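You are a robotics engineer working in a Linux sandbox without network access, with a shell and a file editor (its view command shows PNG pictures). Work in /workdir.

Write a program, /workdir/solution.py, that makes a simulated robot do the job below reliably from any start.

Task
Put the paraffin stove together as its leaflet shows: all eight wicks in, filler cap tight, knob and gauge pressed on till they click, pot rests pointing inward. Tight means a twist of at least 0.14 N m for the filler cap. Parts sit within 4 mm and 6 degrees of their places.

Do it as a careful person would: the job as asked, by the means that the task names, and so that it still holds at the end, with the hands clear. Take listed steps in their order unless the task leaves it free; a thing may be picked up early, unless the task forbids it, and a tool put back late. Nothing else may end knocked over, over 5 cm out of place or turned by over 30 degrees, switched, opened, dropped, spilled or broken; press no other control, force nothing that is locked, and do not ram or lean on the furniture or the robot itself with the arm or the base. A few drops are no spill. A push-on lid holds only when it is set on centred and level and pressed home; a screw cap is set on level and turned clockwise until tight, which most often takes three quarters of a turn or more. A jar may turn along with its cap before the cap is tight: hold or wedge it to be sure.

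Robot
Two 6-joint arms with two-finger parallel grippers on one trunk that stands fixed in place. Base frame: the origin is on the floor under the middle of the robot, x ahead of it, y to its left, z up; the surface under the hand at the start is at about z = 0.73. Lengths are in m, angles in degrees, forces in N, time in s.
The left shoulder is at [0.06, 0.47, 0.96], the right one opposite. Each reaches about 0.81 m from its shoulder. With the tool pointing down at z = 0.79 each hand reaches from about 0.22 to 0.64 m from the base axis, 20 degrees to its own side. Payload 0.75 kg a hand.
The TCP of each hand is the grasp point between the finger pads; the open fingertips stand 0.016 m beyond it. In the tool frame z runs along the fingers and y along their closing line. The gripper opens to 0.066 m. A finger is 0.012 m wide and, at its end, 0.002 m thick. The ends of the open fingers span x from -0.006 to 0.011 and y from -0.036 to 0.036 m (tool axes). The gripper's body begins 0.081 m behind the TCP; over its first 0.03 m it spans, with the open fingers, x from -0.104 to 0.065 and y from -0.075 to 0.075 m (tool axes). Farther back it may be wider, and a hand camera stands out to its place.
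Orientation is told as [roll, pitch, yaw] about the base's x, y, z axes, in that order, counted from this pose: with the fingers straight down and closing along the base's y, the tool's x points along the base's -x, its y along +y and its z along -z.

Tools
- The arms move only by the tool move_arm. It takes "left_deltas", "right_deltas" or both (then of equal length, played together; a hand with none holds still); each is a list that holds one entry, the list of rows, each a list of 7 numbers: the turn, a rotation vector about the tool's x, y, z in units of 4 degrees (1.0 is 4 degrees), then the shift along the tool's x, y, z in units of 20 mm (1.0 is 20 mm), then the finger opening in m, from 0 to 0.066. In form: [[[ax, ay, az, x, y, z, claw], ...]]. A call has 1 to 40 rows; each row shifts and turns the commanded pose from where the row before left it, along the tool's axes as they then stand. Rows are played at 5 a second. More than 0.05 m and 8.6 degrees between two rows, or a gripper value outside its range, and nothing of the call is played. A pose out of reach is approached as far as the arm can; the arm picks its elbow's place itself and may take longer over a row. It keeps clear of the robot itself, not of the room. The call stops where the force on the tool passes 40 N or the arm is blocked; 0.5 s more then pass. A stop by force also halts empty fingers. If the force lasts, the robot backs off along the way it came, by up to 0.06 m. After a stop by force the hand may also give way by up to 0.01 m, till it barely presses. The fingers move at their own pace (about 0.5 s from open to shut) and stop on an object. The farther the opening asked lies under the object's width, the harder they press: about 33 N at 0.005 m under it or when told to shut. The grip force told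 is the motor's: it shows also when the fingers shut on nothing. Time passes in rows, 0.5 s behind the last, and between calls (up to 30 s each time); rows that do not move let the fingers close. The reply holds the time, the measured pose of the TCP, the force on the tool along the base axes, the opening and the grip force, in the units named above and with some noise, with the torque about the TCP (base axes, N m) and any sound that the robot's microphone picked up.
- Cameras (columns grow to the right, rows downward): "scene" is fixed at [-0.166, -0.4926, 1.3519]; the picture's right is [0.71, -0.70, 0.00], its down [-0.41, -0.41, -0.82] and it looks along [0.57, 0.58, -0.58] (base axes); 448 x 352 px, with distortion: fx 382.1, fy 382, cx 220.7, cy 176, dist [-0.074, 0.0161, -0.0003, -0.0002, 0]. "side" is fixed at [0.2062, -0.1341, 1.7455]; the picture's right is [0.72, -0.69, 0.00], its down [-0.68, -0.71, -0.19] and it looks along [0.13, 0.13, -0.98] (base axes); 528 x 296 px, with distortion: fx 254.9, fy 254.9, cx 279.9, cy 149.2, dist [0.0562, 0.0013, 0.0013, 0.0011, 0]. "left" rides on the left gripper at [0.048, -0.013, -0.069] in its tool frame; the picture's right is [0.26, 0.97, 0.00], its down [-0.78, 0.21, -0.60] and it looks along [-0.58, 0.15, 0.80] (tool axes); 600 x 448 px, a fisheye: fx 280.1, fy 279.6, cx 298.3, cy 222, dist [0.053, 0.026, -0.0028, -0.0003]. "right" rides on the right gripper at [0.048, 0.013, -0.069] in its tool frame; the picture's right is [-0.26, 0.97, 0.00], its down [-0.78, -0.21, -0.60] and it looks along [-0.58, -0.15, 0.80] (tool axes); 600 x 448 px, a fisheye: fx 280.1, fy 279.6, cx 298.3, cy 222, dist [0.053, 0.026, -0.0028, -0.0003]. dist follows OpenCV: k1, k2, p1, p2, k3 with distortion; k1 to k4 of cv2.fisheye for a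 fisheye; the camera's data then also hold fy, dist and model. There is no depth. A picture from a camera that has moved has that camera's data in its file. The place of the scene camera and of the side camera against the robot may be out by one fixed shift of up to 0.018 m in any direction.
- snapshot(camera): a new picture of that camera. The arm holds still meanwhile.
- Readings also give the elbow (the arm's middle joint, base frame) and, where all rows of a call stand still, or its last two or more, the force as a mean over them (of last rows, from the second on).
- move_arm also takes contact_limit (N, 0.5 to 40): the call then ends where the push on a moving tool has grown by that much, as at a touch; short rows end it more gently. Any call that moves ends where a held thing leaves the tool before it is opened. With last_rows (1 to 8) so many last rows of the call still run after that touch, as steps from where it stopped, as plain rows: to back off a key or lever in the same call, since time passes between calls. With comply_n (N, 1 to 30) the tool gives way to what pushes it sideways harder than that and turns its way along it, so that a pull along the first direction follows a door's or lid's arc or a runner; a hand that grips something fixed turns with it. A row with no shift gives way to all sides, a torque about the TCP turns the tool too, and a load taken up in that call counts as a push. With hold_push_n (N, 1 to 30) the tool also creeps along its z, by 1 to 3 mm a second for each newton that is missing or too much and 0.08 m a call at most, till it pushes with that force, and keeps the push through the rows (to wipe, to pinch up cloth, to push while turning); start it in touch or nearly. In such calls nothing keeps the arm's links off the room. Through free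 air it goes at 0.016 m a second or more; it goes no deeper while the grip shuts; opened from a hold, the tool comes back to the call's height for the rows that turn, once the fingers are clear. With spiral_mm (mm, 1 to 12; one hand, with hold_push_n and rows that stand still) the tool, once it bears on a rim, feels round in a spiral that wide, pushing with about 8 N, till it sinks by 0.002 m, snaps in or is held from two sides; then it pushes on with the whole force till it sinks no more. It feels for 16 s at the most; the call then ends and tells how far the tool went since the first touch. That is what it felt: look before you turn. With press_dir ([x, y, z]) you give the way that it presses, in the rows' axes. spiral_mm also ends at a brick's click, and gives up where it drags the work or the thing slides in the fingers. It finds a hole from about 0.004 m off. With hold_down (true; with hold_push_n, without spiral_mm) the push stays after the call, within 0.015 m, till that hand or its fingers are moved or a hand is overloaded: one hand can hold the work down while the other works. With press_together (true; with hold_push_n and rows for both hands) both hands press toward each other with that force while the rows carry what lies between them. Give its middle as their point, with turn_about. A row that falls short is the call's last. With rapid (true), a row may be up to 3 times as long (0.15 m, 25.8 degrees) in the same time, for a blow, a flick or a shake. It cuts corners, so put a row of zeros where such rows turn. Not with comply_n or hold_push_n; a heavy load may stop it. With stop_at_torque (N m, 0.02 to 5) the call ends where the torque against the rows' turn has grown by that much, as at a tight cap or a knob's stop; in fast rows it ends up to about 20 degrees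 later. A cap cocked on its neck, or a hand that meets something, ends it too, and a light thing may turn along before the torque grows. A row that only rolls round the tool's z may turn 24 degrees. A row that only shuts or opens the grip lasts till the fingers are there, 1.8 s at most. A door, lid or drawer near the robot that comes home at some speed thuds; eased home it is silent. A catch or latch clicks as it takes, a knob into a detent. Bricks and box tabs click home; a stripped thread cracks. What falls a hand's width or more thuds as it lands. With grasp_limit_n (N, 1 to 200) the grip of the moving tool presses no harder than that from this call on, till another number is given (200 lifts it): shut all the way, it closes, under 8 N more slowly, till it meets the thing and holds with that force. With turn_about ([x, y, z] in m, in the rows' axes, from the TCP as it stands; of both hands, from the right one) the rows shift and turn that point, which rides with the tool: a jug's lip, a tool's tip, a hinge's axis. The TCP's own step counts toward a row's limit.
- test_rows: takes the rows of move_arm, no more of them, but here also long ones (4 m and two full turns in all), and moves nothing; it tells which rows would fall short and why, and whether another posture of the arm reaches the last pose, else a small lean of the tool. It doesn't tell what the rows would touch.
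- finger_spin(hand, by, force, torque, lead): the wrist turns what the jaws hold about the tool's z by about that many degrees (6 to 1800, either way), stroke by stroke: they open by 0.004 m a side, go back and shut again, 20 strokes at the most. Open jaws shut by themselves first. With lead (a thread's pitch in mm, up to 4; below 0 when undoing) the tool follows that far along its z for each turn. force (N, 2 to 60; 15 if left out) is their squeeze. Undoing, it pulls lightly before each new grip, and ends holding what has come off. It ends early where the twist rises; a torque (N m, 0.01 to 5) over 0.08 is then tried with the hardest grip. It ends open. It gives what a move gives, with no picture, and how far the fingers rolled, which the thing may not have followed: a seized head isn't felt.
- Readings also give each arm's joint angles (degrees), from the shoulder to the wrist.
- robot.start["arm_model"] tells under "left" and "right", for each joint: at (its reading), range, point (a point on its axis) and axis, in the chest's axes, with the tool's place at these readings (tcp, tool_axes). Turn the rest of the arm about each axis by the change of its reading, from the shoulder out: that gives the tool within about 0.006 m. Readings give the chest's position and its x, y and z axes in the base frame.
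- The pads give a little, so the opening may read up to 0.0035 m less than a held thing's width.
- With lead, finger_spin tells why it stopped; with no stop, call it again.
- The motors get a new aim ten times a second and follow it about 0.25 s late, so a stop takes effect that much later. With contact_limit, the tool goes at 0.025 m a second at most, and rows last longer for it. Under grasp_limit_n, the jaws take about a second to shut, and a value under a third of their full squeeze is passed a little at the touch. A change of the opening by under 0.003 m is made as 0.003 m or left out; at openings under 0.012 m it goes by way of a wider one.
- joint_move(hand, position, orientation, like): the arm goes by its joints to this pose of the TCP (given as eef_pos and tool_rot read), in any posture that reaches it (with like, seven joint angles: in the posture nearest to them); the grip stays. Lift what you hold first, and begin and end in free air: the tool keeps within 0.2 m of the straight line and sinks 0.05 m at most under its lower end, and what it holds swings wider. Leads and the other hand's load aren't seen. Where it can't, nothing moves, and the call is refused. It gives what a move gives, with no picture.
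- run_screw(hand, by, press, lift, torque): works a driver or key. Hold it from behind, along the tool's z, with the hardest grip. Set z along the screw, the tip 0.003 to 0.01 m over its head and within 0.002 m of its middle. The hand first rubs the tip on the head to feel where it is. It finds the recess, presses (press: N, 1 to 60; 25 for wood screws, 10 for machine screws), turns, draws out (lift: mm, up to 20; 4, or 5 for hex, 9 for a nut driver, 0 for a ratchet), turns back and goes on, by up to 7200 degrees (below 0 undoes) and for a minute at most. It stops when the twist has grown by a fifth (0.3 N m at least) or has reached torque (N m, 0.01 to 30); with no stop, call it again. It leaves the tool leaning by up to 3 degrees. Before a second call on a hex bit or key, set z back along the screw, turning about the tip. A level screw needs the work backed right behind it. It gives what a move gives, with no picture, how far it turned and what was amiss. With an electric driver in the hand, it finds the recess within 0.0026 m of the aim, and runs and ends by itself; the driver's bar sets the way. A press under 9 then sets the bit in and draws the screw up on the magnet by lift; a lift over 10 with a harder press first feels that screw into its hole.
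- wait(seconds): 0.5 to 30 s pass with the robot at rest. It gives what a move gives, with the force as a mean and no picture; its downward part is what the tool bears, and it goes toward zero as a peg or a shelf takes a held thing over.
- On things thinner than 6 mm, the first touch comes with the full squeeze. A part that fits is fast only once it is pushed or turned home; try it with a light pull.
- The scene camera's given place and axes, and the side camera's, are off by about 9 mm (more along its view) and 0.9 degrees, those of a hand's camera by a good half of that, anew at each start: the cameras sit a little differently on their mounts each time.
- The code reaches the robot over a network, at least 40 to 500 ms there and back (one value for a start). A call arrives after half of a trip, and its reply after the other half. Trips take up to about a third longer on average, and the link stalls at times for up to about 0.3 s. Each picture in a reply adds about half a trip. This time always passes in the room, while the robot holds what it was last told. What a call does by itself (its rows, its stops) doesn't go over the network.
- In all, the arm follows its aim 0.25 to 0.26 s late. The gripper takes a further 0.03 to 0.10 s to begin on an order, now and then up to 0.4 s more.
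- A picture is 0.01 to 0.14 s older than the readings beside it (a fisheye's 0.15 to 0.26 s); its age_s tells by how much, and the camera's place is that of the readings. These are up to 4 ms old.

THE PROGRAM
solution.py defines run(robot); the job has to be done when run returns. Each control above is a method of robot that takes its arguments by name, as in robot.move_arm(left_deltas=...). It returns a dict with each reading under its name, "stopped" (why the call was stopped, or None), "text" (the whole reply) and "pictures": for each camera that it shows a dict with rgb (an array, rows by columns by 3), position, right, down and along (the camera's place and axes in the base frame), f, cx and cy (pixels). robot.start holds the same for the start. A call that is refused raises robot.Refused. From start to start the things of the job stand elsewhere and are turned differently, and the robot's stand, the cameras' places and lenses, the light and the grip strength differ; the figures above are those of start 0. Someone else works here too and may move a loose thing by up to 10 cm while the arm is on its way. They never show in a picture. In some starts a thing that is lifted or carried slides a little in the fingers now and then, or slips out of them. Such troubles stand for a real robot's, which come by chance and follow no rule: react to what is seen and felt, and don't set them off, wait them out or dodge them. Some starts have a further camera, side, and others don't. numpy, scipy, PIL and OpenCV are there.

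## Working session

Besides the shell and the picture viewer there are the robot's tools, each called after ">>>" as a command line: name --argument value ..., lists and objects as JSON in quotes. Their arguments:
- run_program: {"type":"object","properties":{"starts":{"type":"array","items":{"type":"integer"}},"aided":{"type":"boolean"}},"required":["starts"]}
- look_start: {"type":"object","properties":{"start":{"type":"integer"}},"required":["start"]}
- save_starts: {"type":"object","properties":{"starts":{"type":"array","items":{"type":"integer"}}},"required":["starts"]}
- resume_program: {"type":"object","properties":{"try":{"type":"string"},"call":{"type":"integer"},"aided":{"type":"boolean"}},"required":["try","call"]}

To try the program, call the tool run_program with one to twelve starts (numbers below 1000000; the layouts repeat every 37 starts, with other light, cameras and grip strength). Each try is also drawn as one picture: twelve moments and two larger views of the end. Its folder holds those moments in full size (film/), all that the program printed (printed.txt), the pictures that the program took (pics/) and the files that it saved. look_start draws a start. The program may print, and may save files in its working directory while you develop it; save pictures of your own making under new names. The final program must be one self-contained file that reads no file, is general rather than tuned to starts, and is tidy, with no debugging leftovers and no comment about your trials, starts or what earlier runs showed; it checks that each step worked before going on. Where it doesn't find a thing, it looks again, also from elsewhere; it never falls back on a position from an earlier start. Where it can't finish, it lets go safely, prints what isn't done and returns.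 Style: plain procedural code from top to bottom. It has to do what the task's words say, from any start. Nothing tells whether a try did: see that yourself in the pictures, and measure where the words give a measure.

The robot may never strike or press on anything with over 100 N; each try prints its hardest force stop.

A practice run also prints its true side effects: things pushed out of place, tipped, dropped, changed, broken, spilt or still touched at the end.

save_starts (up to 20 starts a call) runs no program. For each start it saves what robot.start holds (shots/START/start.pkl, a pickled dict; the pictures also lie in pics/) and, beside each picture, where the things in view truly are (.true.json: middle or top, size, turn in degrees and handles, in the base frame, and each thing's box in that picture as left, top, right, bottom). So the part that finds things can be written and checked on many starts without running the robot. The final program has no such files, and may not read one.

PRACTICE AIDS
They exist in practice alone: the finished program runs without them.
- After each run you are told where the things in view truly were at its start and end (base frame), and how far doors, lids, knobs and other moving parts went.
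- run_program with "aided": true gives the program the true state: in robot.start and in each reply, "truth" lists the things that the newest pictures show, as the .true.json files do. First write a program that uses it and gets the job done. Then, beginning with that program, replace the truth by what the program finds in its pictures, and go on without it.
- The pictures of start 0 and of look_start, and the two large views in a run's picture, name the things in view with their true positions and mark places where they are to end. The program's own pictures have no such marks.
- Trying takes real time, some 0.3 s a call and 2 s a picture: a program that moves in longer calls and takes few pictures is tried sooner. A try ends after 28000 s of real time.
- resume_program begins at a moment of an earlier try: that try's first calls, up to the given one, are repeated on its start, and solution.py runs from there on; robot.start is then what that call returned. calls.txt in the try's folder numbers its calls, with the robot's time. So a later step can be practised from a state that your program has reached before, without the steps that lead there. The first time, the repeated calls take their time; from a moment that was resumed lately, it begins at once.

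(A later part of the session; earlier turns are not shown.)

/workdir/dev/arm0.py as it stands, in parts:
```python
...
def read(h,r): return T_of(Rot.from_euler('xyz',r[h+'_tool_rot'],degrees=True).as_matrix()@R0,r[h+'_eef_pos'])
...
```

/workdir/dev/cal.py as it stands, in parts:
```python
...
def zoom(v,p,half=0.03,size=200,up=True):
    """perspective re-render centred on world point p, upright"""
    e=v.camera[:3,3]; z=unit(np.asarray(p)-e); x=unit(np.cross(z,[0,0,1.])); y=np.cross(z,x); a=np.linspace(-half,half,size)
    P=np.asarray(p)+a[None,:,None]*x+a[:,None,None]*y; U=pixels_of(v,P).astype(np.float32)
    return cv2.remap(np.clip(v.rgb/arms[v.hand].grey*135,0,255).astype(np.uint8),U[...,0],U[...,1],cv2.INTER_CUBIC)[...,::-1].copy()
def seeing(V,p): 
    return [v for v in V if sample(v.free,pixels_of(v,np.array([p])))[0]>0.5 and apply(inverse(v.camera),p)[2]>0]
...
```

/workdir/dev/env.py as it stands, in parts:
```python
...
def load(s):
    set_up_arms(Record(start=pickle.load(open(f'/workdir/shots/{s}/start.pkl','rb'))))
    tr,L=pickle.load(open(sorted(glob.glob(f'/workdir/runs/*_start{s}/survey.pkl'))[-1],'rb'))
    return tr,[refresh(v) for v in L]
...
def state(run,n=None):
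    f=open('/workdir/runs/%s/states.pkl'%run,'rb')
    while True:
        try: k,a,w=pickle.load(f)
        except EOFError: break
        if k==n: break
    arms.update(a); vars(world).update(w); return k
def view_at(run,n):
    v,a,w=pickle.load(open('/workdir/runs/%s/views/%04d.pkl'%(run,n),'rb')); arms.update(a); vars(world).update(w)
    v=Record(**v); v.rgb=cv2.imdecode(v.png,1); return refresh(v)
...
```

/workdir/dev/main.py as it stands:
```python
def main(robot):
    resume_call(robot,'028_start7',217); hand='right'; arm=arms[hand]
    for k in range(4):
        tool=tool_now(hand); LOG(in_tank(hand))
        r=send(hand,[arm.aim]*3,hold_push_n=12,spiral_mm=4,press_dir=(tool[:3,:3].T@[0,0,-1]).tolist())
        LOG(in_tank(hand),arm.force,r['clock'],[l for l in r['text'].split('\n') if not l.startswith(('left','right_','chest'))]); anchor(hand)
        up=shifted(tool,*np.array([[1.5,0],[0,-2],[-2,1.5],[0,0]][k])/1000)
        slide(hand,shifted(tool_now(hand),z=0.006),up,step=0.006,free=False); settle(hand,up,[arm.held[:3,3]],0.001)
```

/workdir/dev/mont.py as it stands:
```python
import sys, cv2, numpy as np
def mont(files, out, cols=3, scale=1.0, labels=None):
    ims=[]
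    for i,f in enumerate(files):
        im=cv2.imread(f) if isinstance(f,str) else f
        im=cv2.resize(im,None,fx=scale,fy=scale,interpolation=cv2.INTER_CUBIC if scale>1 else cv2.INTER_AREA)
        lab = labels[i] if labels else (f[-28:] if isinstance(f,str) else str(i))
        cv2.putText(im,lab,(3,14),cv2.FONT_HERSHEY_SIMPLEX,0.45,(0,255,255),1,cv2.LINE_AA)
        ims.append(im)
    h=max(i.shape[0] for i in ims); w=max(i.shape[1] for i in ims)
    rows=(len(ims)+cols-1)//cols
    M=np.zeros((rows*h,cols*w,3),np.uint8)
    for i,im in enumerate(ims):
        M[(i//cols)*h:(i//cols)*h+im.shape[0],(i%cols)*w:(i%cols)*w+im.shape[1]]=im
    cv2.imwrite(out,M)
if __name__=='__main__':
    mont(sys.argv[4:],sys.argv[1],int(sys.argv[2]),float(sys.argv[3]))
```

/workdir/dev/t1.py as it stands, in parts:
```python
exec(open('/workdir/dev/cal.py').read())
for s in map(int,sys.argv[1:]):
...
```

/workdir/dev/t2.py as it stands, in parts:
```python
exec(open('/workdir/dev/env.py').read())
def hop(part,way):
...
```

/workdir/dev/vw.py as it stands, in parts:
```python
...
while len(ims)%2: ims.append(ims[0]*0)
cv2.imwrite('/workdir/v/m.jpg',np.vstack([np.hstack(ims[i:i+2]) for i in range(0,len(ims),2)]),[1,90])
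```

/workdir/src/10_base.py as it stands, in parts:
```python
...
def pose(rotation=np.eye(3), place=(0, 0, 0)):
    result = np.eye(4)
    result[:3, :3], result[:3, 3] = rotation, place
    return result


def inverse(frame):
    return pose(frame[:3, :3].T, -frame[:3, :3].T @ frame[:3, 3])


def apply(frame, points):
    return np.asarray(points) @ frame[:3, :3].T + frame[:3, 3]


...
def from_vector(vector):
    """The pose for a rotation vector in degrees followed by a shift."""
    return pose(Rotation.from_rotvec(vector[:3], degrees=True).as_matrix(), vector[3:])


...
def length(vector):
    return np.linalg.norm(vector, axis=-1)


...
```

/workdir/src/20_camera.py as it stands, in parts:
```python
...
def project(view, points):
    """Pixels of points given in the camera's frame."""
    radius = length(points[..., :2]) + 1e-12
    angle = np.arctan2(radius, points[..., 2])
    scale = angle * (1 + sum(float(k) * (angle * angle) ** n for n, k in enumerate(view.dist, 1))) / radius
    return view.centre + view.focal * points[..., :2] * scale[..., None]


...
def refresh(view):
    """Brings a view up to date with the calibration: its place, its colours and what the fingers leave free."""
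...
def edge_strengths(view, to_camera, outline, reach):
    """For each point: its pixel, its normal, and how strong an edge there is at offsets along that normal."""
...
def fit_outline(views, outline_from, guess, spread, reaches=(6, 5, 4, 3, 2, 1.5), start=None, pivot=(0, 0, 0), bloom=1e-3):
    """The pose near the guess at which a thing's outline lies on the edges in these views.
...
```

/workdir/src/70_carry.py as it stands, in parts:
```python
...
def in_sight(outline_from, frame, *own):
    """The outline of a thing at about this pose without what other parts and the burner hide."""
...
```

```bash
cd /workdir; cat > /tmp/a.py <<'E'
exec(open('/workdir/dev/cal.py').read())
ims=[]
def lab(im,t): cv2.putText(im,t,(2,12),0,0.45,(0,255,255),1); return im
for n in (72,74,81,86,88,96,98,106,108,116,118):
    v=view_at('028_start2',n); p=np.array([0.314,0.242,TABLE+0.017])
    if apply(inverse(v.camera),p)[2]>0: ims.append(lab(zoom(v,p,0.09,220),'2:%d'%n))
V=[view_at('028_start4',int(f[-8:-4])) for f in sorted(glob.glob('/workdir/runs/028_start4/views/*'))]
state('028_start4'); 
print(len(V),[v.call for v in V])
while len(ims)%6: ims.append(ims[0]*0)
a,w=pickle.load(open('/tmp/world4.pkl','rb')); p=[q for q in w['parts'] if q.kind=='gauge'][0].pose[:3,3]+[0,0,0.02]; print(p)
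import copy
for v in V:
    refresh(v)
    if seeing([v],p): ims.append(lab(zoom(v,p,0.09,220),'4:%d'%v.call))
while len(ims)%6: ims.append(ims[0]*0)
cv2.imwrite('/workdir/v/m.jpg',np.vstack([np.hstack(ims[i:i+6]) for i in range(0,len(ims),6)]),[1,88])
E
python3 /tmp/a.py
```

```text
26 [5, 7, 9, 11, 13, 15, 17, 19, 21, 23, 25, 27, 29, 32, 34, 36, 38, 40, 42, 44, 46, 48, 50, 52, 54, 56]
[ 0.56 -0.32  0.75]
```

View /workdir/v/m.jpg

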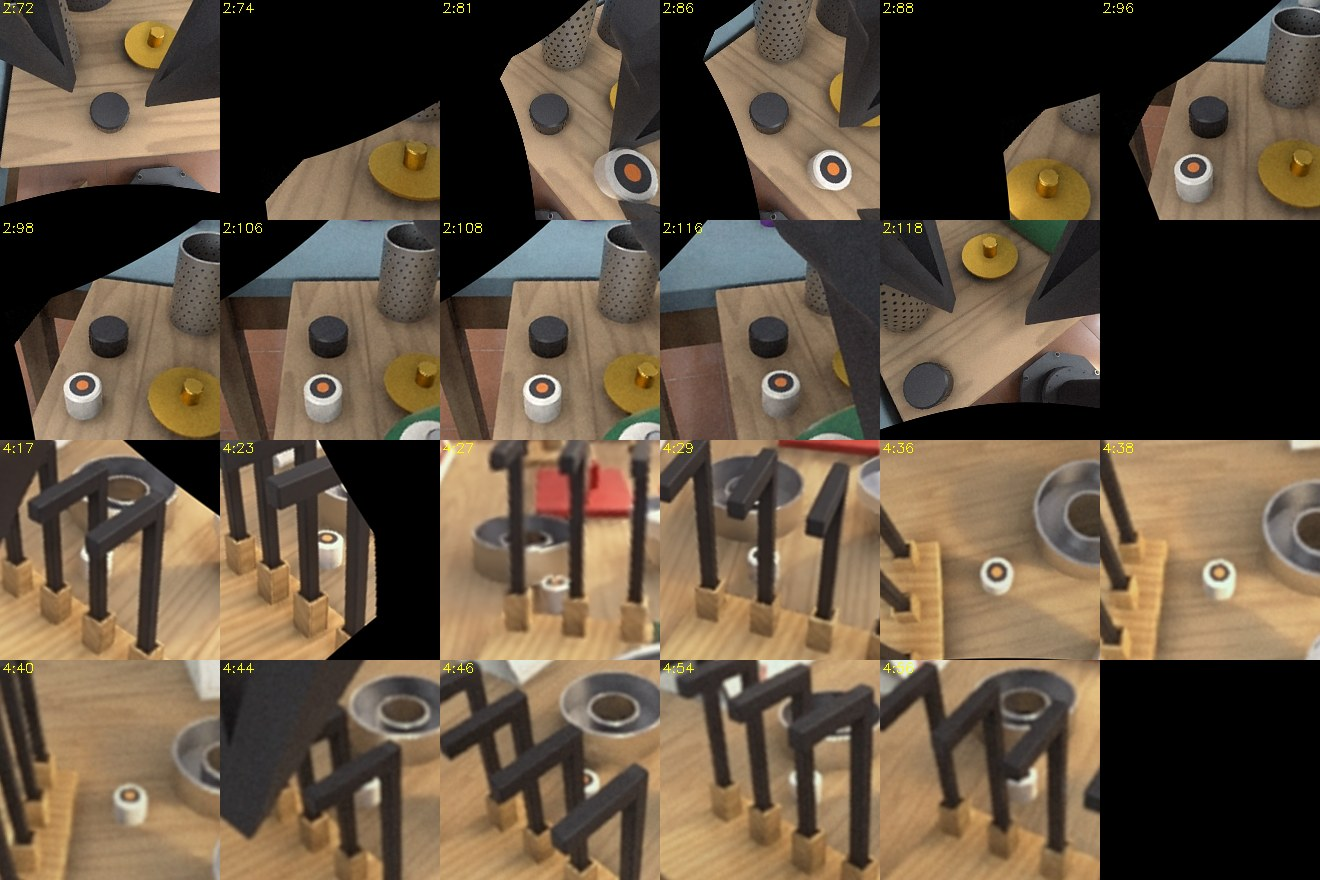

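```bash
cd /workdir; cat > /tmp/a.py <<'E'
exec(open('/workdir/dev/env.py').read())
V=[]
for run in ('028_start7','028_start2','021_start2','027_start2','016_start0','016_start1'):
    for f in sorted(glob.glob(f'/workdir/runs/{run}/show/*tank*'))[:12]:
        n=int(f.split('/')[-1][:4])
        try: v=view_at(run,n)
        except Exception: continue
        for p in world.parts: p.fitted=bool(p.hole and p.hole.on_tank and not p.held) and p.kind!='cap'
        V.append((v,dict(arms),dict(vars(world))))
print(len(V))
def groups(o):
    r=length(o[:,:2]); z=o[:,2]; g=np.full(len(o),-1)
    g[np.isclose(z,RIM)&(r>0.06)&(r<0.07)]=0; g[np.isclose(r,0.019)]=1; g[np.isclose(z,DECK)&(o[:,0]<0)]=2; g[np.isclose(z,DECK)&(o[:,0]>0)]=3
    g[(r>0.025)&(r<0.042)]=4; g[np.isclose(z,NECK[2])]=5; g[np.isclose(z,0.095)&(r>0.07)]=6; return g
names='rim boss redpad whitepad tubes neck sockets'.split(); P=np.zeros((7,2))
def adj(eye,view):
    o=in_sight(tank_outline,world.tank)(eye,view); g=groups(o); o=o[g>=0].copy(); g=g[g>=0]
    o[:,:3]+=P[g,:1]*o[:,6:9]; o[:,2]+=P[g,1]; adj.g=g; return o
for it in range(4):
    H=np.eye(14)*1e5; H[13,13]=1e12; b=-H@P.ravel(); sh=[]; cnt=np.zeros((7,2))
    for v,A,W in V:
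        arms.update(A); vars(world).update(W)
        f=fit_outline([v],adj,world.tank,[.3,.3,1.5,.003,.003,.001]); sh.append(f.share)
        tc=inverse(v.camera)@f.pose; o=adj(inverse(tc)[:3,3],v); g=adj.g
        px,nm,offs,st,seen=edge_strengths(v,tc,o,2.5); k=st.argmax(1); ok=(st.max(1)>0.018)&(k>0)&(k<len(offs)-1); m=offs[k]
        J=np.zeros((len(o),20))
        for j,d in enumerate((o[:,6:9],np.array([0,0,1.]))): J[np.arange(len(o)),2*g+j]=((project(v,apply(tc,o[:,:3]+1e-5*d))-px)*nm).sum(1)/1e-5
        for j,nd in enumerate(np.diag([.01]*3+[1e-5]*3)): J[:,14+j]=((project(v,apply(tc@from_vector(nd),o[:,:3]))-px)*nm).sum(1)/nd.sum()
        w=ok/(1+(m/0.8)**2)*4; F=J.T@(J*w[:,None]); F[14:,14:]+=np.diag(1/np.square([.3,.3,1.5,.003,.003,.001])); r=J.T@(w*m)
        K=F[:14,14:]@np.linalg.inv(F[14:,14:]); H+=F[:14,:14]-K@F[14:,:14]; b+=r[:14]-K@r[14:]
        for i in range(7): cnt[i]+=[(seen&(g==i)).sum(),(ok&seen&(g==i)&(abs(m)<0.7)).sum()]
    print('share %.2f'%np.mean(sh),np.percentile(sh,[10,50]),(cnt[:,1]/cnt[:,0]).round(2)); P+=np.linalg.solve(H,b).reshape(7,2)
for n,p in zip(names,P): print(n,p*1000)
E
python3 /tmp/a.py
```

```text
51
share 0.68 [0.55 0.7 ] [0.54 0.84 0.73 0.9  0.61 0.59 0.61]
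share 0.83 [0.74 0.86] [0.77 0.95 0.91 0.97 0.71 0.97 0.75]
share 0.85 [0.78 0.88] [0.74 0.95 0.91 0.97 0.74 0.97 0.76]
share 0.85 [0.76 0.88] [0.72 0.95 0.91 0.97 0.74 0.97 0.77]
rim [-0.2  -0.92]
boss [ 0.27 -0.68]
redpad [-0.28 -0.34]
whitepad [-0.22 -0.41]
tubes [-0.09  0.22]
neck [ 0.32 -0.4 ]
sockets [0.14 0.  ]
```

```bash
cd /workdir; ls; ls dev src; wc -l src/*.py; cat dev/main.py; cat dev/harness.py
```

```text
dev
pics
runs
shots
solution.py
src
start0
v
dev:
__pycache__
arm0.py
cal.py
cam.py
collect.py
env.py
fing1.py
fing2.pkl
fing2.py
fr1.py
geo1.pkl
geo1.py
geo2.pkl
geo2.py
geo3.py
geo4.py
geo5.pkl
geo5.py
harness.py
kin.py
lay.py
lib.py
main.py
mont.py
plot.py
prof.py
sh.py
show.py
sub.py
sweep.py
t1.py
t2.py
vw.py

src:
10_base.py
20_camera.py
30_calib.py
40_parts.py
45_survey.py
50_motion.py
60_plan.py
70_carry.py
80_tank.py
90_job.py
  234 src/10_base.py
  236 src/20_camera.py
  138 src/30_calib.py
  142 src/40_parts.py
   99 src/45_survey.py
  192 src/50_motion.py
   82 src/60_plan.py
  251 src/70_carry.py
  139 src/80_tank.py
  120 src/90_job.py
 1633 total
def main(robot):
    resume_call(robot,'028_start7',217); hand='right'; arm=arms[hand]
    for k in range(4):
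        tool=tool_now(hand); LOG(in_tank(hand))
        r=send(hand,[arm.aim]*3,hold_push_n=12,spiral_mm=4,press_dir=(tool[:3,:3].T@[0,0,-1]).tolist())
        LOG(in_tank(hand),arm.force,r['clock'],[l for l in r['text'].split('\n') if not l.startswith(('left','right_','chest'))]); anchor(hand)
        up=shifted(tool,*np.array([[1.5,0],[0,-2],[-2,1.5],[0,0]][k])/1000)
        slide(hand,shifted(tool_now(hand),z=0.006),up,step=0.006,free=False); settle(hand,up,[arm.held[:3,3]],0.001)
import glob,pickle,sys,time,os,re,traceback,json
sys.path.insert(0,'/workdir/dev')
_calls=[0]; _log=open('log.txt','w'); _truth=[None]; _clock=[0.0]
def _fmt(x):
    if isinstance(x,np.ndarray): return np.array2string(x,precision=3 if np.abs(x).max(initial=0)<1 else 1,suppress_small=True,max_line_width=300).replace('\n','')
    return str(x)
def LOG(*a): print('%4d'%_calls[0],*[_fmt(x) for x in a],file=_log,flush=True)
def SOUND(r):
    m=re.findall(r'(?i)(?:sound|heard|microphone)[^\n]*',r['text']); return ' '.join(m)+(' STOP '+str(r['stopped']) if r['stopped'] else '')
def SHOW(view,frame,outline_from,tag):
    scale=2; crop=360
    im=cv2.resize(np.ascontiguousarray(view.rgb[...,::-1]),None,fx=scale,fy=scale,interpolation=cv2.INTER_CUBIC)
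    U=pixels_of(view,apply(frame,outline_from(apply(inverse(frame),view.camera[:3,3]),view)[:,:3])); F=sample(view.free,U)>0.5
    if not len(U): return
    for u,f in zip(U,F): cv2.circle(im,tuple(((u+0.5)*scale-0.5).round().astype(int).tolist()),1,(0,0,255) if f else (255,120,0),-1)
    crop=int(np.clip(np.ptp(U,axis=0).max()*scale*1.25,300,im.shape[0]))
    c=((U.min(0)+U.max(0))/2*scale).astype(int); x0=int(np.clip(c[0]-crop//2,0,im.shape[1]-crop)); y0=int(np.clip(c[1]-crop//2,0,im.shape[0]-crop))
    os.makedirs('show',exist_ok=True); cv2.imwrite('show/%04d_%s.jpg'%(getattr(view,'call',_calls[0]),tag),im[y0:y0+crop,x0:x0+crop])
def CHECKPOINT(name):
    os.makedirs('ck',exist_ok=True)
    pickle.dump((_calls[0],dict(arms),{k:v for k,v in vars(world).items() if k!='robot'}),open('ck/%04d_%s.pkl'%(_calls[0],name.replace(' ','_')),'wb'))
def TRUTH(kind,frame):
    """true centre minus believed, mm"""
    names={'wick':'stove wick','tank':'stove tank'}; c=apply(frame,{'tank':[0,0,.05],'pot rest':[.0225,0,.074],'flame spreader':[0,0,.013]}.get(kind) or [0,0,SHAPES[kind].height/2])
    T=[t for t in (_truth[0] or []) if t['name']==names.get(kind,kind) or (kind in('cap','gauge','knob') and kind in t['name'])]
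    if not T: return ''
    t=min(T,key=lambda t:length(t['centre']-c)); return 'truth-est %s tilt %s'%(_fmt((t['centre']-c)*1000),t['tilt'])
for _f in sorted(glob.glob('/workdir/src/*.py')): exec(compile(open(_f).read(),_f,'exec'))
_as_view=as_view
def as_view(hand,picture):
    v=_as_view(hand,picture); v.call=_calls[0]; os.makedirs('views',exist_ok=True)
    keep={k:x for k,x in vars(v).items() if k not in('colour','shades','free','rgb')}; keep['truth']=_truth[0]
    keep['png']=cv2.imencode('.png',np.ascontiguousarray(v.rgb))[1]
    pickle.dump((keep,dict(arms),{k:x for k,x in vars(world).items() if k not in('robot','views')}),open('views/%04d.pkl'%_calls[0],'wb')); return v
class Proxy:
    def __init__(s,r): s.r=r; s.start=r.start; s.Refused=r.Refused; s.f=open('texts.txt','w')
    def __getattr__(s,n):
        f=getattr(s.r,n)
        def call(**k):
            r=f(**k); _calls[0]+=1; _clock[0]=r.get('clock',_clock[0])
            if n=='snapshot': _truth[0]=r.get('truth')
            else:
                print('#',_calls[0],n,{a:b for a,b in k.items() if 'deltas' not in a},r.get('text'),file=s.f,flush=True)
                if SOUND(r): LOG('   !!',SOUND(r))
            return r
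        return call
_run=globals().get('run')
def run(robot):
    t0=time.process_time(); robot=Proxy(robot)
    try: exec(open('/workdir/dev/main.py').read(),globals()); main(robot)
    except Exception as e: LOG(traceback.format_exc()); print('EXC',repr(e))
    print('calls',_calls[0],'clock',_clock[0],'cpu %.0f'%(time.process_time()-t0))
def resume(robot,path):
    n,a,w=pickle.load(open(glob.glob('/workdir/runs/'+path+'*')[0],'rb')); _calls[0]=n; arms.update(a); vars(world).update(w); world.robot=robot
def resume_view(robot,run,n):
    v,a,w=pickle.load(open('/workdir/runs/%s/views/%04d.pkl'%(run,n),'rb')); _calls[0]=n; arms.update(a); vars(world).update(w); world.robot=robot
def true_of(name,cam='scene'):
    r=world.robot.snapshot(camera=cam); return [t for t in r['truth'] if t['name']==name]
START=int(os.getcwd().split('start')[-1].split('_')[0]) if 'start' in os.getcwd() else -1
_take=take_readings; _states=open('states.pkl','wb')
def _state(): return dict(arms),{k:v for k,v in vars(world).items() if k not in('robot','views')}
def take_readings(reply):
    _take(reply); pickle.dump((_calls[0],*_state()),_states); _states.flush()
def resume_call(robot,run,n):
    f=open('/workdir/runs/%s/states.pkl'%run,'rb')
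    while True:
        k,a,w=pickle.load(f)
        if k==n: break
    _calls[0]=n; arms.update(a); vars(world).update(w); world.robot=robot
def in_tank(hand): return apply(inverse(world.tank),(tool_now(hand)@arms[hand].held)[:3,3])*1000
```

```bash
cd /workdir; cat src/10_base.py src/20_camera.py
```

```text
"""Puts the paraffin stove together with two arms, guided by the hand cameras."""
from types import SimpleNamespace as Record

import cv2
import numpy as np
from scipy import ndimage
from scipy.linalg import block_diag
from scipy.optimize import least_squares
from scipy.sparse.csgraph import dijkstra
from scipy.spatial.transform import Rotation

# Lengths are in m and angles in degrees. A pose is a 4 x 4 matrix.
TABLE = 0.73
HANDS = ("left", "right")
SIDE = {"left": -1, "right": 1}
SHOULDER = {"left": np.array([0.06, 0.47, 0.96]), "right": np.array([0.06, -0.47, 0.96])}
DOWN = np.diag([-1.0, 1.0, -1.0])
FLANGE = np.array([[0.0, 0, 1], [0, 1, 0], [-1, 0, 0]])
JOINT_LOW = np.array([-170, -95, 14, -165, 12, -168])
JOINT_HIGH = np.array([170, 68, 170, 165, 121, 168])
STIFFNESS = np.array([4.5, 4.5, 4.5, 1.25, 1.25, 0.25])  # N m for each degree
OPEN = 0.066

arms = {}
world = Record(parts=[], racks=[], seats=[], tank=None, back=1.0)


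class Trouble(Exception):
    """A step did not work out; its caller may try again."""


# ---------------------------------------------------------------- geometry

def turn(axis, angle):
    c, s = np.cos(np.radians(angle)), np.sin(np.radians(angle))
    if axis == "x":
        return np.array([[1, 0, 0], [0, c, -s], [0, s, c]])
    if axis == "y":
        return np.array([[c, 0, s], [0, 1, 0], [-s, 0, c]])
    return np.array([[c, -s, 0], [s, c, 0], [0, 0, 1]])


def pose(rotation=np.eye(3), place=(0, 0, 0)):
    result = np.eye(4)
    result[:3, :3], result[:3, 3] = rotation, place
    return result


def inverse(frame):
    return pose(frame[:3, :3].T, -frame[:3, :3].T @ frame[:3, 3])


def apply(frame, points):
    return np.asarray(points) @ frame[:3, :3].T + frame[:3, 3]


def shifted(frame, x=0.0, y=0.0, z=0.0):
    return pose(place=(x, y, z)) @ frame


def from_vector(vector):
    """The pose for a rotation vector in degrees followed by a shift."""
    return pose(Rotation.from_rotvec(vector[:3], degrees=True).as_matrix(), vector[3:])


def to_vector(frame):
    return np.r_[Rotation.from_matrix(frame[:3, :3]).as_rotvec(degrees=True), frame[:3, 3]]


def length(vector):
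    return np.linalg.norm(vector, axis=-1)


def unit(vector):
    return vector / (length(vector)[..., None] + 1e-12)


def heading(vector):
    return np.degrees(np.arctan2(vector[1], vector[0]))


def wrap(angle, period=360):
    return (angle + period / 2) % period - period / 2


def leaning(bearing, lean, roll=0.0):
    """Tool axes with the fingers tipped from straight down toward a bearing."""
    return turn("z", bearing) @ turn("y", -lean) @ DOWN @ turn("z", roll)


# ---------------------------------------------------------------- the arms

def linkage(hand, joints):
    """The tool's pose, and a point and the axis of each joint."""
    side, shoulder = SIDE[hand], SHOULDER[hand]
    upper = turn("z", side * joints[0]) @ turn("y", joints[1])
    elbow = shoulder + upper @ [0.06, 0, 0.3]
    lower = upper @ turn("y", joints[2] - 90)
    wrist = elbow + 0.3 * lower[:, 0]
    bent = lower @ turn("x", side * joints[3]) @ turn("y", joints[4])
    tool = pose(bent @ turn("x", side * joints[5]) @ FLANGE, wrist + 0.2 * bent[:, 0])
    axes = [[0, 0, side], upper[:, 1], upper[:, 1], side * lower[:, 0], bent[:, 1], side * bent[:, 0]]
    return tool, np.array([shoulder, shoulder, elbow, wrist, wrist, wrist]), np.array(axes)


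def solve_joints(hand, tool):
    """The elbow-up joint angles for a tool pose, or None where the arm is too short."""
    side = SIDE[hand]
    wrist = tool[:3, 3] - 0.2 * tool[:3, 2] - SHOULDER[hand]
    upper, lower, span = np.hypot(0.06, 0.3), 0.3, length(wrist)
    if not 0.05 < span < upper + lower:
        return None
    rise = np.arcsin(wrist[2] / span)
    up = np.degrees(rise + np.arccos((upper ** 2 + span ** 2 - lower ** 2) / (2 * upper * span)))
    fore = np.degrees(rise - np.arccos((lower ** 2 + span ** 2 - upper ** 2) / (2 * lower * span)))
    lift = 90 - up - np.degrees(np.arctan(0.2))
    rest = (turn("z", heading(wrist)) @ turn("y", -fore)).T @ tool[:3, :3] @ FLANGE.T
    swing, bend, roll = np.degrees([np.arctan2(rest[1, 0], -rest[2, 0]), np.arccos(np.clip(rest[0, 0], -1, 1)),
                                    np.arctan2(rest[0, 1], rest[0, 2])])
    return np.array([side * heading(wrist), lift, 90 - lift - fore, side * swing, bend, side * roll])


def true_tool(hand, joints):
    """Where the tool really is at these readings of the joints."""
    arm = arms[hand]
    return shifted(linkage(hand, joints + arm.offset)[0], *arm.shift)


def tool_now(hand):
    return true_tool(hand, arms[hand].joints)


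def joints_for(hand, tool):
    """The readings at which the tool really is at this pose, or None where it is out of reach."""
    arm = arms[hand]
    joints = solve_joints(hand, shifted(tool, *-arm.shift))
    if joints is None:
        return None
    joints = joints - arm.offset
    return joints if np.all((JOINT_LOW < joints) & (joints < JOINT_HIGH)) else None


def take_readings(reply):
    for hand, arm in arms.items():
        axes = Rotation.from_euler("xyz", reply[hand + "_tool_rot"], degrees=True).as_matrix() @ DOWN
        arm.joints = solve_joints(hand, pose(axes, reply[hand + "_eef_pos"]))
        arm.width = reply[hand + "_grip_width"]
        arm.force = np.array(reply[hand + "_wrist_force"])


def set_up_arms(robot):
    world.robot = robot
    for hand in HANDS:
        side = SIDE[hand]
        axes = np.array([[-0.256 * side, 0.9667, 0], [-0.776, -0.2056 * side, -0.5963], [-0.5764, -0.1526 * side, 0.8027]])
        mount = pose(Rotation.from_matrix(axes.T).as_matrix(), [0.048, 0.013 * side, -0.069])
        arms[hand] = Record(offset=np.zeros(6), shift=np.zeros(3), mount=mount, grey=np.full(3, 150.0), grip=OPEN, load=None,
                            lag=np.array([[-0.13, -1.6, -0.35, -0.12, -0.2, -0.15], [0.15, 0.5, 0.4, 0.1, 0.15, 0.15]]))
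    take_readings(robot.start)
    for hand in HANDS:
        anchor(hand)


def anchor(hand):
    """Makes the commanded pose known exactly, by an absolute move to where the tool is."""
    arm = arms[hand]
    arm.aim, tool = arm.joints, linkage(hand, arm.joints)[0]
    angles = Rotation.from_matrix(tool[:3, :3] @ DOWN).as_euler("xyz", degrees=True)
    try:
        take_readings(world.robot.joint_move(hand=hand, position=tool[:3, 3].tolist(), orientation=angles.tolist(),
                                             like=np.insert(arm.joints, 2, 0).tolist()))
    except world.robot.Refused as refusal:
        LOG("   anchor refused", refusal)  #dev
        pass
    LOG("   anchor", arm.joints - arm.aim)  #dev


def send(hand, aims, grip=None, **options):
    """Plays a list of commanded joint angles, one row each, and returns the last reply."""
    arm = arms[hand]
    arm.grip = arm.grip if grip is None else float(np.clip(grip, 0, OPEN))
    frames = [linkage(hand, joints)[0] for joints in [arm.aim, *aims]]
    rows = [(to_vector(inverse(a) @ b) / [4, 4, 4, 0.02, 0.02, 0.02]).tolist() + [arm.grip]
            for a, b in zip(frames, frames[1:])]
    arm.aim = aims[-1]
    for first in range(0, len(rows), 40):
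        reply = world.robot.move_arm(**{hand + "_deltas": [rows[first:first + 40]]}, **options)
        take_readings(reply)
        if reply["stopped"]:
            anchor(hand)
            break
    return reply


def in_rows(hand, start, corners, step=0.035, angle=7.0):
    """Cuts a path of joint angles into steps that fit into a row."""
    aims = []
    for end in corners:
        frames = [linkage(hand, start + (end - start) * share)[0] for share in np.linspace(0, 1, 6)]
        moves = np.array([to_vector(inverse(a) @ b) for a, b in zip(frames, frames[1:])])
        count = int(np.ceil(5 * max(length(moves[:, :3]).max() / angle, length(moves[:, 3:]).max() / step, 0.1)))
        aims += [start + (end - start) * k / count for k in range(1, count + 1)]
        start = end
    return aims


def joint_lags(hand, joints):
    """How far each joint stays behind its command when it turns backward and forward."""
    reach = length(linkage(hand, joints)[1][3, :2] - SHOULDER[hand][:2])
    return arms[hand].lag + np.outer([-5.0, -2.5], [0, reach - 0.48, 0, 0, 0, 0])


def follow(hand, corners, step=0.035, grip=None, free=True, **options):
    """Moves through these joint angles, leading each joint by its friction; free moves refine that lead."""
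    arm = arms[hand]
    path = in_rows(hand, arm.joints, corners, step)
    aims, way = [], np.zeros(6)
    for before, joints in zip([arm.joints] + path, path):
        change = joints - before
        way = np.where(np.abs(change) * len(path) > [0.02, 0.06, 0.05, 0.1, 0.1, 0.3], np.sign(change), way)
        back, forth = joint_lags(hand, joints)
        aims.append(joints + (forth + back) / 2 + way * (forth - back) / 2)
    aims += [aims[-1] + [0, 0, 0, 0, 0, 1.6]] * free + [aims[-1]] * 3
    reply = send(hand, in_rows(hand, arm.aim, aims, 0.048, 8.4), grip, **options)
    if free and reply["stopped"]:
        raise Trouble("the %s arm was stopped: %s" % (hand, reply["stopped"]))
    if free:
        arm.lag += np.clip(0.45 * (path[-1] - arm.joints), -0.3, 0.3) * [way < 0, way > 0]
    return reply


def set_grip(hand, opening, **options):
    return send(hand, [arms[hand].aim] * 3, opening, **options)


# ---------------------------------------------------------------- pictures

# Colours as lightness, log(red / green) and log(green / blue), against the burner plate's grey.
TINTS = {"brass": ((-0.1, 0.22, 0.85), (2.0, 0.2, 0.38)), "green": ((-0.3, -0.45, 0.2), (1.0, 0.26, 0.25)),
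         "red": ((-0.15, 0.85, 0.08), (1.0, 0.4, 0.3)), "white": ((0.45, 0.03, 0.06), (0.4, 0.1, 0.12)),
         "black": ((-0.6, 0.02, -0.03), (0.5, 0.13, 0.16)), "soot": ((-0.75, 0.09, 0.05), (0.4, 0.16, 0.2)),
         "steel": ((-0.28, 0.08, 0.08), (0.5, 0.16, 0.24)), "orange": ((0.2, 0.45, 0.35), (0.7, 0.28, 0.3))}
# Which way the colour changes on crossing an edge into the thing; "any" takes every change.
STEPS = {"any": (0, 0, 0), "dark": (-1, 0, 0), "light": (1, 0, 0), "brass": (0, 0.4, 0.9), "red": (0, 1, 0),
         "white": (0.7, -0.5, -0.5)}

# A finger's corners in mm: across, out from its pad, and along the tool.
FINGER = np.array([[-2.3, 0, 16], [8.5, 0, 16], [8.5, 2.2, 16], [-2.3, 2.2, 16], [16.7, 4, -25], [16.7, 20, -25],
                   [-16, 4, -25], [-16, 20, -25], [-26, 7, -54], [-26, 24, -54], [19, 6, -40], [19, 25, -40]])
KNUCKLE = np.array([[x, out, z] for out in (6, 30) for x, z in ((19, -37), (28, -48), (29, -58), (19, -64), (-18, -62))])
FINGER_LINES = [((-1.56, 0, 14), (-24.25, 6.33, -48), (-1, 0, 0), 24, 7),
                ((8.88, 2.65, 14), (16.66, 19.82, -25), (0, 1, 0.4), 20, -99),
                ((0, -0.18, 15.42), (7, -0.22, 15.38), (0, 0, 1), 4, 15),
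                ((5, 6.27, -56.28), (14, 6.25, -56.28), (0, 0, 1), 6, 38),
                ((7.8, 4.76, -30), (10.07, 5.96, -42), (-1, 0, 0), 6, 38)]


def on_finger(points, width, side):
    return (np.asarray(points) / 1000 + [0, width / 2, 0]) * [1, side, 1]


def project(view, points):
    """Pixels of points given in the camera's frame."""
    radius = length(points[..., :2]) + 1e-12
    angle = np.arctan2(radius, points[..., 2])
    scale = angle * (1 + sum(float(k) * (angle * angle) ** n for n, k in enumerate(view.dist, 1))) / radius
    return view.centre + view.focal * points[..., :2] * scale[..., None]


def pixels_of(view, points):
    return project(view, apply(inverse(view.camera), points))


def sample(image, pixels):
    """The image's values at pixels of any array shape; zero outside of it."""
    flat = pixels.reshape(-1, 2).astype(np.float32)
    rows = np.resize(flat, (len(flat) // 1000 + 1, 1000, 2))
    values = cv2.remap(image, rows[..., 0], rows[..., 1], cv2.INTER_LINEAR)
    return values.reshape(-1, *image.shape[2:])[:len(flat)].reshape(pixels.shape[:-1] + image.shape[2:])


def filled(view, corners):
    """Which pixels a convex body with these corners covers."""
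    between = corners[:, None, None] + np.linspace(0, 0.5, 5)[:, None] * (corners[None, :, None] - corners[:, None, None])
    pixels = pixels_of(view, between.reshape(-1, 3))
    mask = np.zeros(view.rgb.shape[:2], np.uint8)
    return cv2.fillConvexPoly(mask, cv2.convexHull(pixels.round().astype(np.int32)), 1)


def refresh(view):
    """Brings a view up to date with the calibration: its place, its colours and what the fingers leave free."""
    arm = arms[view.hand]
    view.tool = true_tool(view.hand, view.joints)
    view.camera = view.tool @ arm.mount
    rgb = view.rgb.astype(np.float32) / arm.grey.astype(np.float32)
    channels = np.float32([[1 / 3, 1, 0], [1 / 3, -1, 1], [1 / 3, 0, -1]])
    view.shades, view.colour = rgb @ channels, np.log(rgb + 0.07) @ channels
    rows, columns = np.indices(view.rgb.shape[:2])
    hidden = np.hypot(columns - view.centre[0], rows - view.centre[1]) > 326
    hidden[[0, -1]] = hidden[:, [0, -1]] = True
    for side in (-1, 1):
        for corners in (FINGER, KNUCKLE):
            hidden |= filled(view, apply(view.tool, on_finger(corners, view.width, side))) > 0
    view.free = 1 - cv2.dilate(hidden.astype(np.float32), np.ones((5, 5)))
    return view


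def as_view(hand, picture):
    arm = arms[hand]
    return refresh(Record(hand=hand, rgb=picture["rgb"], joints=arm.joints, width=arm.width, dist=picture["dist"],
                          focal=np.array([picture["f"], picture["fy"]]), centre=np.array([picture["cx"], picture["cy"]])))


def snap(hand):
    return as_view(hand, world.robot.snapshot(camera=hand)["pictures"][hand])


def likeness(colour, tint):
    """From 0 to 1, how much each pixel looks like a tint."""
    middle, spread = TINTS[tint]
    return 1 / (1 + (((colour - np.float32(middle)) / np.float32(spread)) ** 2).sum(axis=-1) ** 2)


# ---------------------------------------------------------------- fitting outlines to pictures
# An outline has a row for each point on an edge: place, direction along, direction outward, colour step.

def arc(middle, radius, step, count, first=0.0, last=360.0, outward=1):
    angles = np.radians(first + (last - first) * (np.arange(count) + 0.5) / count)
    out = np.stack([np.cos(angles), np.sin(angles), 0 * angles], axis=1)
    return np.hstack([middle + radius * out, out @ turn("z", 90).T, outward * out, np.tile(STEPS[step], (count, 1))])


def line(start, end, outward, step, count):
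    start, end = np.asarray(start, float), np.asarray(end, float)
    places = start + np.outer((np.arange(count) + 0.5) / count, end - start)
    return np.hstack([places, np.tile([*unit(end - start), *outward, *STEPS[step]], (count, 1))])


def edge_strengths(view, to_camera, outline, reach):
    """For each point: its pixel, its normal, and how strong an edge there is at offsets along that normal."""
    pixels, along, out = (project(view, apply(to_camera, outline[:, :3] + 1e-4 * step))
                          for step in (0, outline[:, 3:6], outline[:, 6:9]))
    along = unit(along - pixels)
    normals = along[:, ::-1] * [1, -1]
    normals *= np.sign(((out - pixels) * normals).sum(axis=1))[:, None]
    offsets = np.arange(-reach - 2, reach + 2.01, 0.25)
    spots = pixels[:, None] + offsets[:, None] * normals[:, None]
    profile = sum(sample(view.shades, spots + k * along[:, None]) for k in (-1, 0, 1)) / 3
    slope = -4 * ndimage.gaussian_filter1d(profile, 2.5, axis=1, order=1)
    steps = outline[:, None, 9:]
    strength = np.where(steps.any(axis=2), (slope * steps).sum(axis=2), length(slope))
    seen = ndimage.minimum_filter1d(sample(view.free, spots), 9, axis=1) > 0.5
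    return pixels, normals, offsets[8:-8], (strength * seen)[:, 8:-8], seen[:, len(offsets) // 2]


def edge_misses(view, to_camera, outline, reach):
    """How far, in pixels, each visible point lies from the strongest edge near it, and how that changes with its pose."""
    pixels, normals, offsets, strength, seen = edge_strengths(view, to_camera, outline, reach)
    best = np.clip((strength * (1 - 0.4 * (offsets / reach) ** 2)).argmax(axis=1), 1, len(offsets) - 2)
    before, peak, after = (strength[np.arange(len(best)), best + k] for k in (-1, 0, 1))
    found = (peak > 0.018) & (peak > 0.97 * np.maximum(before, after))
    misses = offsets[best] + np.clip(0.125 * (before - after) / np.minimum(before - 2 * peak + after, -1e-9), -0.3, 0.3)
    nudges = np.diag([0.01] * 3 + [1e-5] * 3)
    slopes = [((project(view, apply(to_camera @ from_vector(nudge), outline[:, :3])) - pixels) * normals).sum(axis=1)
              / nudge.sum() for nudge in nudges]
    return misses[found], np.array(slopes).T[found], np.count_nonzero(seen | found)


def fit_outline(views, outline_from, guess, spread, reaches=(6, 5, 4, 3, 2, 1.5), start=None, pivot=(0, 0, 0), bloom=1e-3):
    """The pose near the guess at which a thing's outline lies on the edges in these views.

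    spread gives the doubt about the guess: three turns about the pivot and three shifts, along the thing's own axes.
    bloom is the doubt, in pixels, about how much too large the whole outline shows.
    Returns the pose, the share of the visible points that lie on an edge, their number and what they tell.
    """
    lever = np.eye(6)
    lever[3:, :3] = np.radians(np.cross(np.eye(3), pivot)).T
    frame, prior = guess if start is None else start, block_diag(lever.T @ np.diag(1 / np.square(spread)) @ lever, bloom ** -2)
    for reach in reaches:
        found = []
        for view in views:
            to_camera = inverse(view.camera) @ frame
            found.append(edge_misses(view, to_camera, outline_from(inverse(to_camera)[:3, 3], view), reach))
        misses, slopes = (np.concatenate([each[k] for each in found]) for k in (0, 1))
        slopes, gone, change = np.c_[slopes, np.ones(len(slopes))], np.r_[to_vector(inverse(guess) @ frame), 0], np.zeros(7)
        for width in (1.0, 0.5, 0.3, 0.2, 0.2, 0.2):
            weights = 4 / (1 + ((misses - slopes @ change) / (width * reach)) ** 2)
            told = slopes.T @ (slopes * weights[:, None])
            change = np.linalg.solve(told + prior, slopes.T @ (weights * misses) - prior @ gone)
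        frame = frame @ from_vector(change[:6])
    count = np.count_nonzero(np.abs(misses - slopes @ change) < 0.7)
    return Record(pose=frame, share=count / max(sum(each[2] for each in found), 1), count=count, told=told[:6, :6])


def best_of(views, outline_from, frames):
    """Of several poses, the one whose outline lies on the strongest edges."""
    totals = np.zeros(len(frames))
    for view in views:
        outline = outline_from(apply(inverse(frames[len(frames) // 2]), view.camera[:3, 3]), view)
        to_cameras = inverse(view.camera) @ np.array(frames)
        pixels, out = (project(view, np.einsum("fij,pj->fpi", to_cameras[:, :3, :3], outline[:, :3] + 1e-4 * step)
                               + to_cameras[:, None, :3, 3]) for step in (0, outline[:, 6:9]))
        soft, across = cv2.GaussianBlur(view.shades, (0, 0), 1.2), 2.5 * unit(out - pixels)
        change = sample(soft, pixels - across) - sample(soft, pixels + across)
        steps = outline[:, 9:]
        strength = np.where(steps.any(axis=1), (change * steps).sum(axis=2), length(change))
        totals += (np.clip(strength, 0, 0.6) * sample(view.free, pixels)).sum(axis=1)
    return frames[totals.argmax()]


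def grid(*axes):
    return np.stack(np.meshgrid(*axes, indexing="ij"), axis=-1).reshape(-1, len(axes))



# ---------------------------------------------------------------- searching level planes

CELL = 0.002


def axes_round(middle, half):
    return [np.arange(m - h, m + h, CELL) for m, h in zip(middle[:2], np.broadcast_to(half, 2))]


def from_above(view, image, xs, ys, height):
    """An image of a view laid out on a level plane, and where the view sees that plane well."""
    spots = apply(inverse(view.camera), grid(xs, ys, [height]).reshape(len(xs), len(ys), 3)).astype(np.float32)
    pixels = project(view, spots)
    steep = length(spots) < 1.9 * (view.camera[2, 3] - height)
    return sample(image, pixels), sample(view.free, pixels) * (steep & (spots[..., 2] > 0))


def stamp(spots, radius):
    """A filter kernel that takes the mean over discs round these spots."""
    size = int(np.ceil((np.abs(spots[:, :2]).max() + radius) / CELL))
    cells = grid(*[np.arange(-size, size + 1) * CELL] * 2)
    inside = np.clip((radius - length(cells[:, None] - spots[:, :2]).min(axis=1)) / CELL + 0.5, 0, 1)
    return (inside / inside.sum()).reshape(2 * size + 1, -1).astype(np.float32)


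def filtered(image, kernel):
    return cv2.filter2D(image.astype(np.float32), -1, kernel.astype(np.float32), borderType=cv2.BORDER_CONSTANT)


def peaks(match, xs, ys, count=1):
    """The highest peaks of a map, each with its place on the table."""
    rows, columns = np.nonzero(match == ndimage.maximum_filter(match, 7))
    return [(match[rows[k], columns[k]], np.array([xs[rows[k]], ys[columns[k]], TABLE]))
            for k in np.argsort(-match[rows, columns])[:count]]


def ring_match(views, xs, ys, radius, height):
    """How well the edges in these views agree on a level circle round each spot of a plane."""
    edges, seen = 0, 0.5
    for view in views:
        shades, free = from_above(view, view.shades, xs, ys, height)
        slope = np.gradient(shades, axis=0) + 1j * np.gradient(shades, axis=1)
        doubled = (slope ** 2).sum(axis=2)
        edges, seen = edges + free * doubled / (np.abs(doubled) + 0.004), seen + free
    steps = np.arange(-round(radius / CELL) - 1, round(radius / CELL) + 2) * CELL
    spots = steps[:, None] + 1j * steps
    ring = np.clip(1 - np.abs(np.abs(spots) - radius) / CELL, 0, 1)
    ring = ring * np.exp(2j * np.angle(spots)) / ring.sum()
    return filtered(edges.real / seen, ring.real) + filtered(edges.imag / seen, ring.imag)


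def mean_likeness(views, tint, xs, ys, height):
    """How much each spot of a plane looks like a tint in all the views that see it."""
    maps, seen = np.array([from_above(view, likeness(view.colour, tint), xs, ys, height) for view in views]).swapaxes(0, 1)
    return ((np.sqrt(np.maximum(maps, 0)) * seen).sum(axis=0) / (seen.sum(axis=0) + 0.3)) ** 2
```

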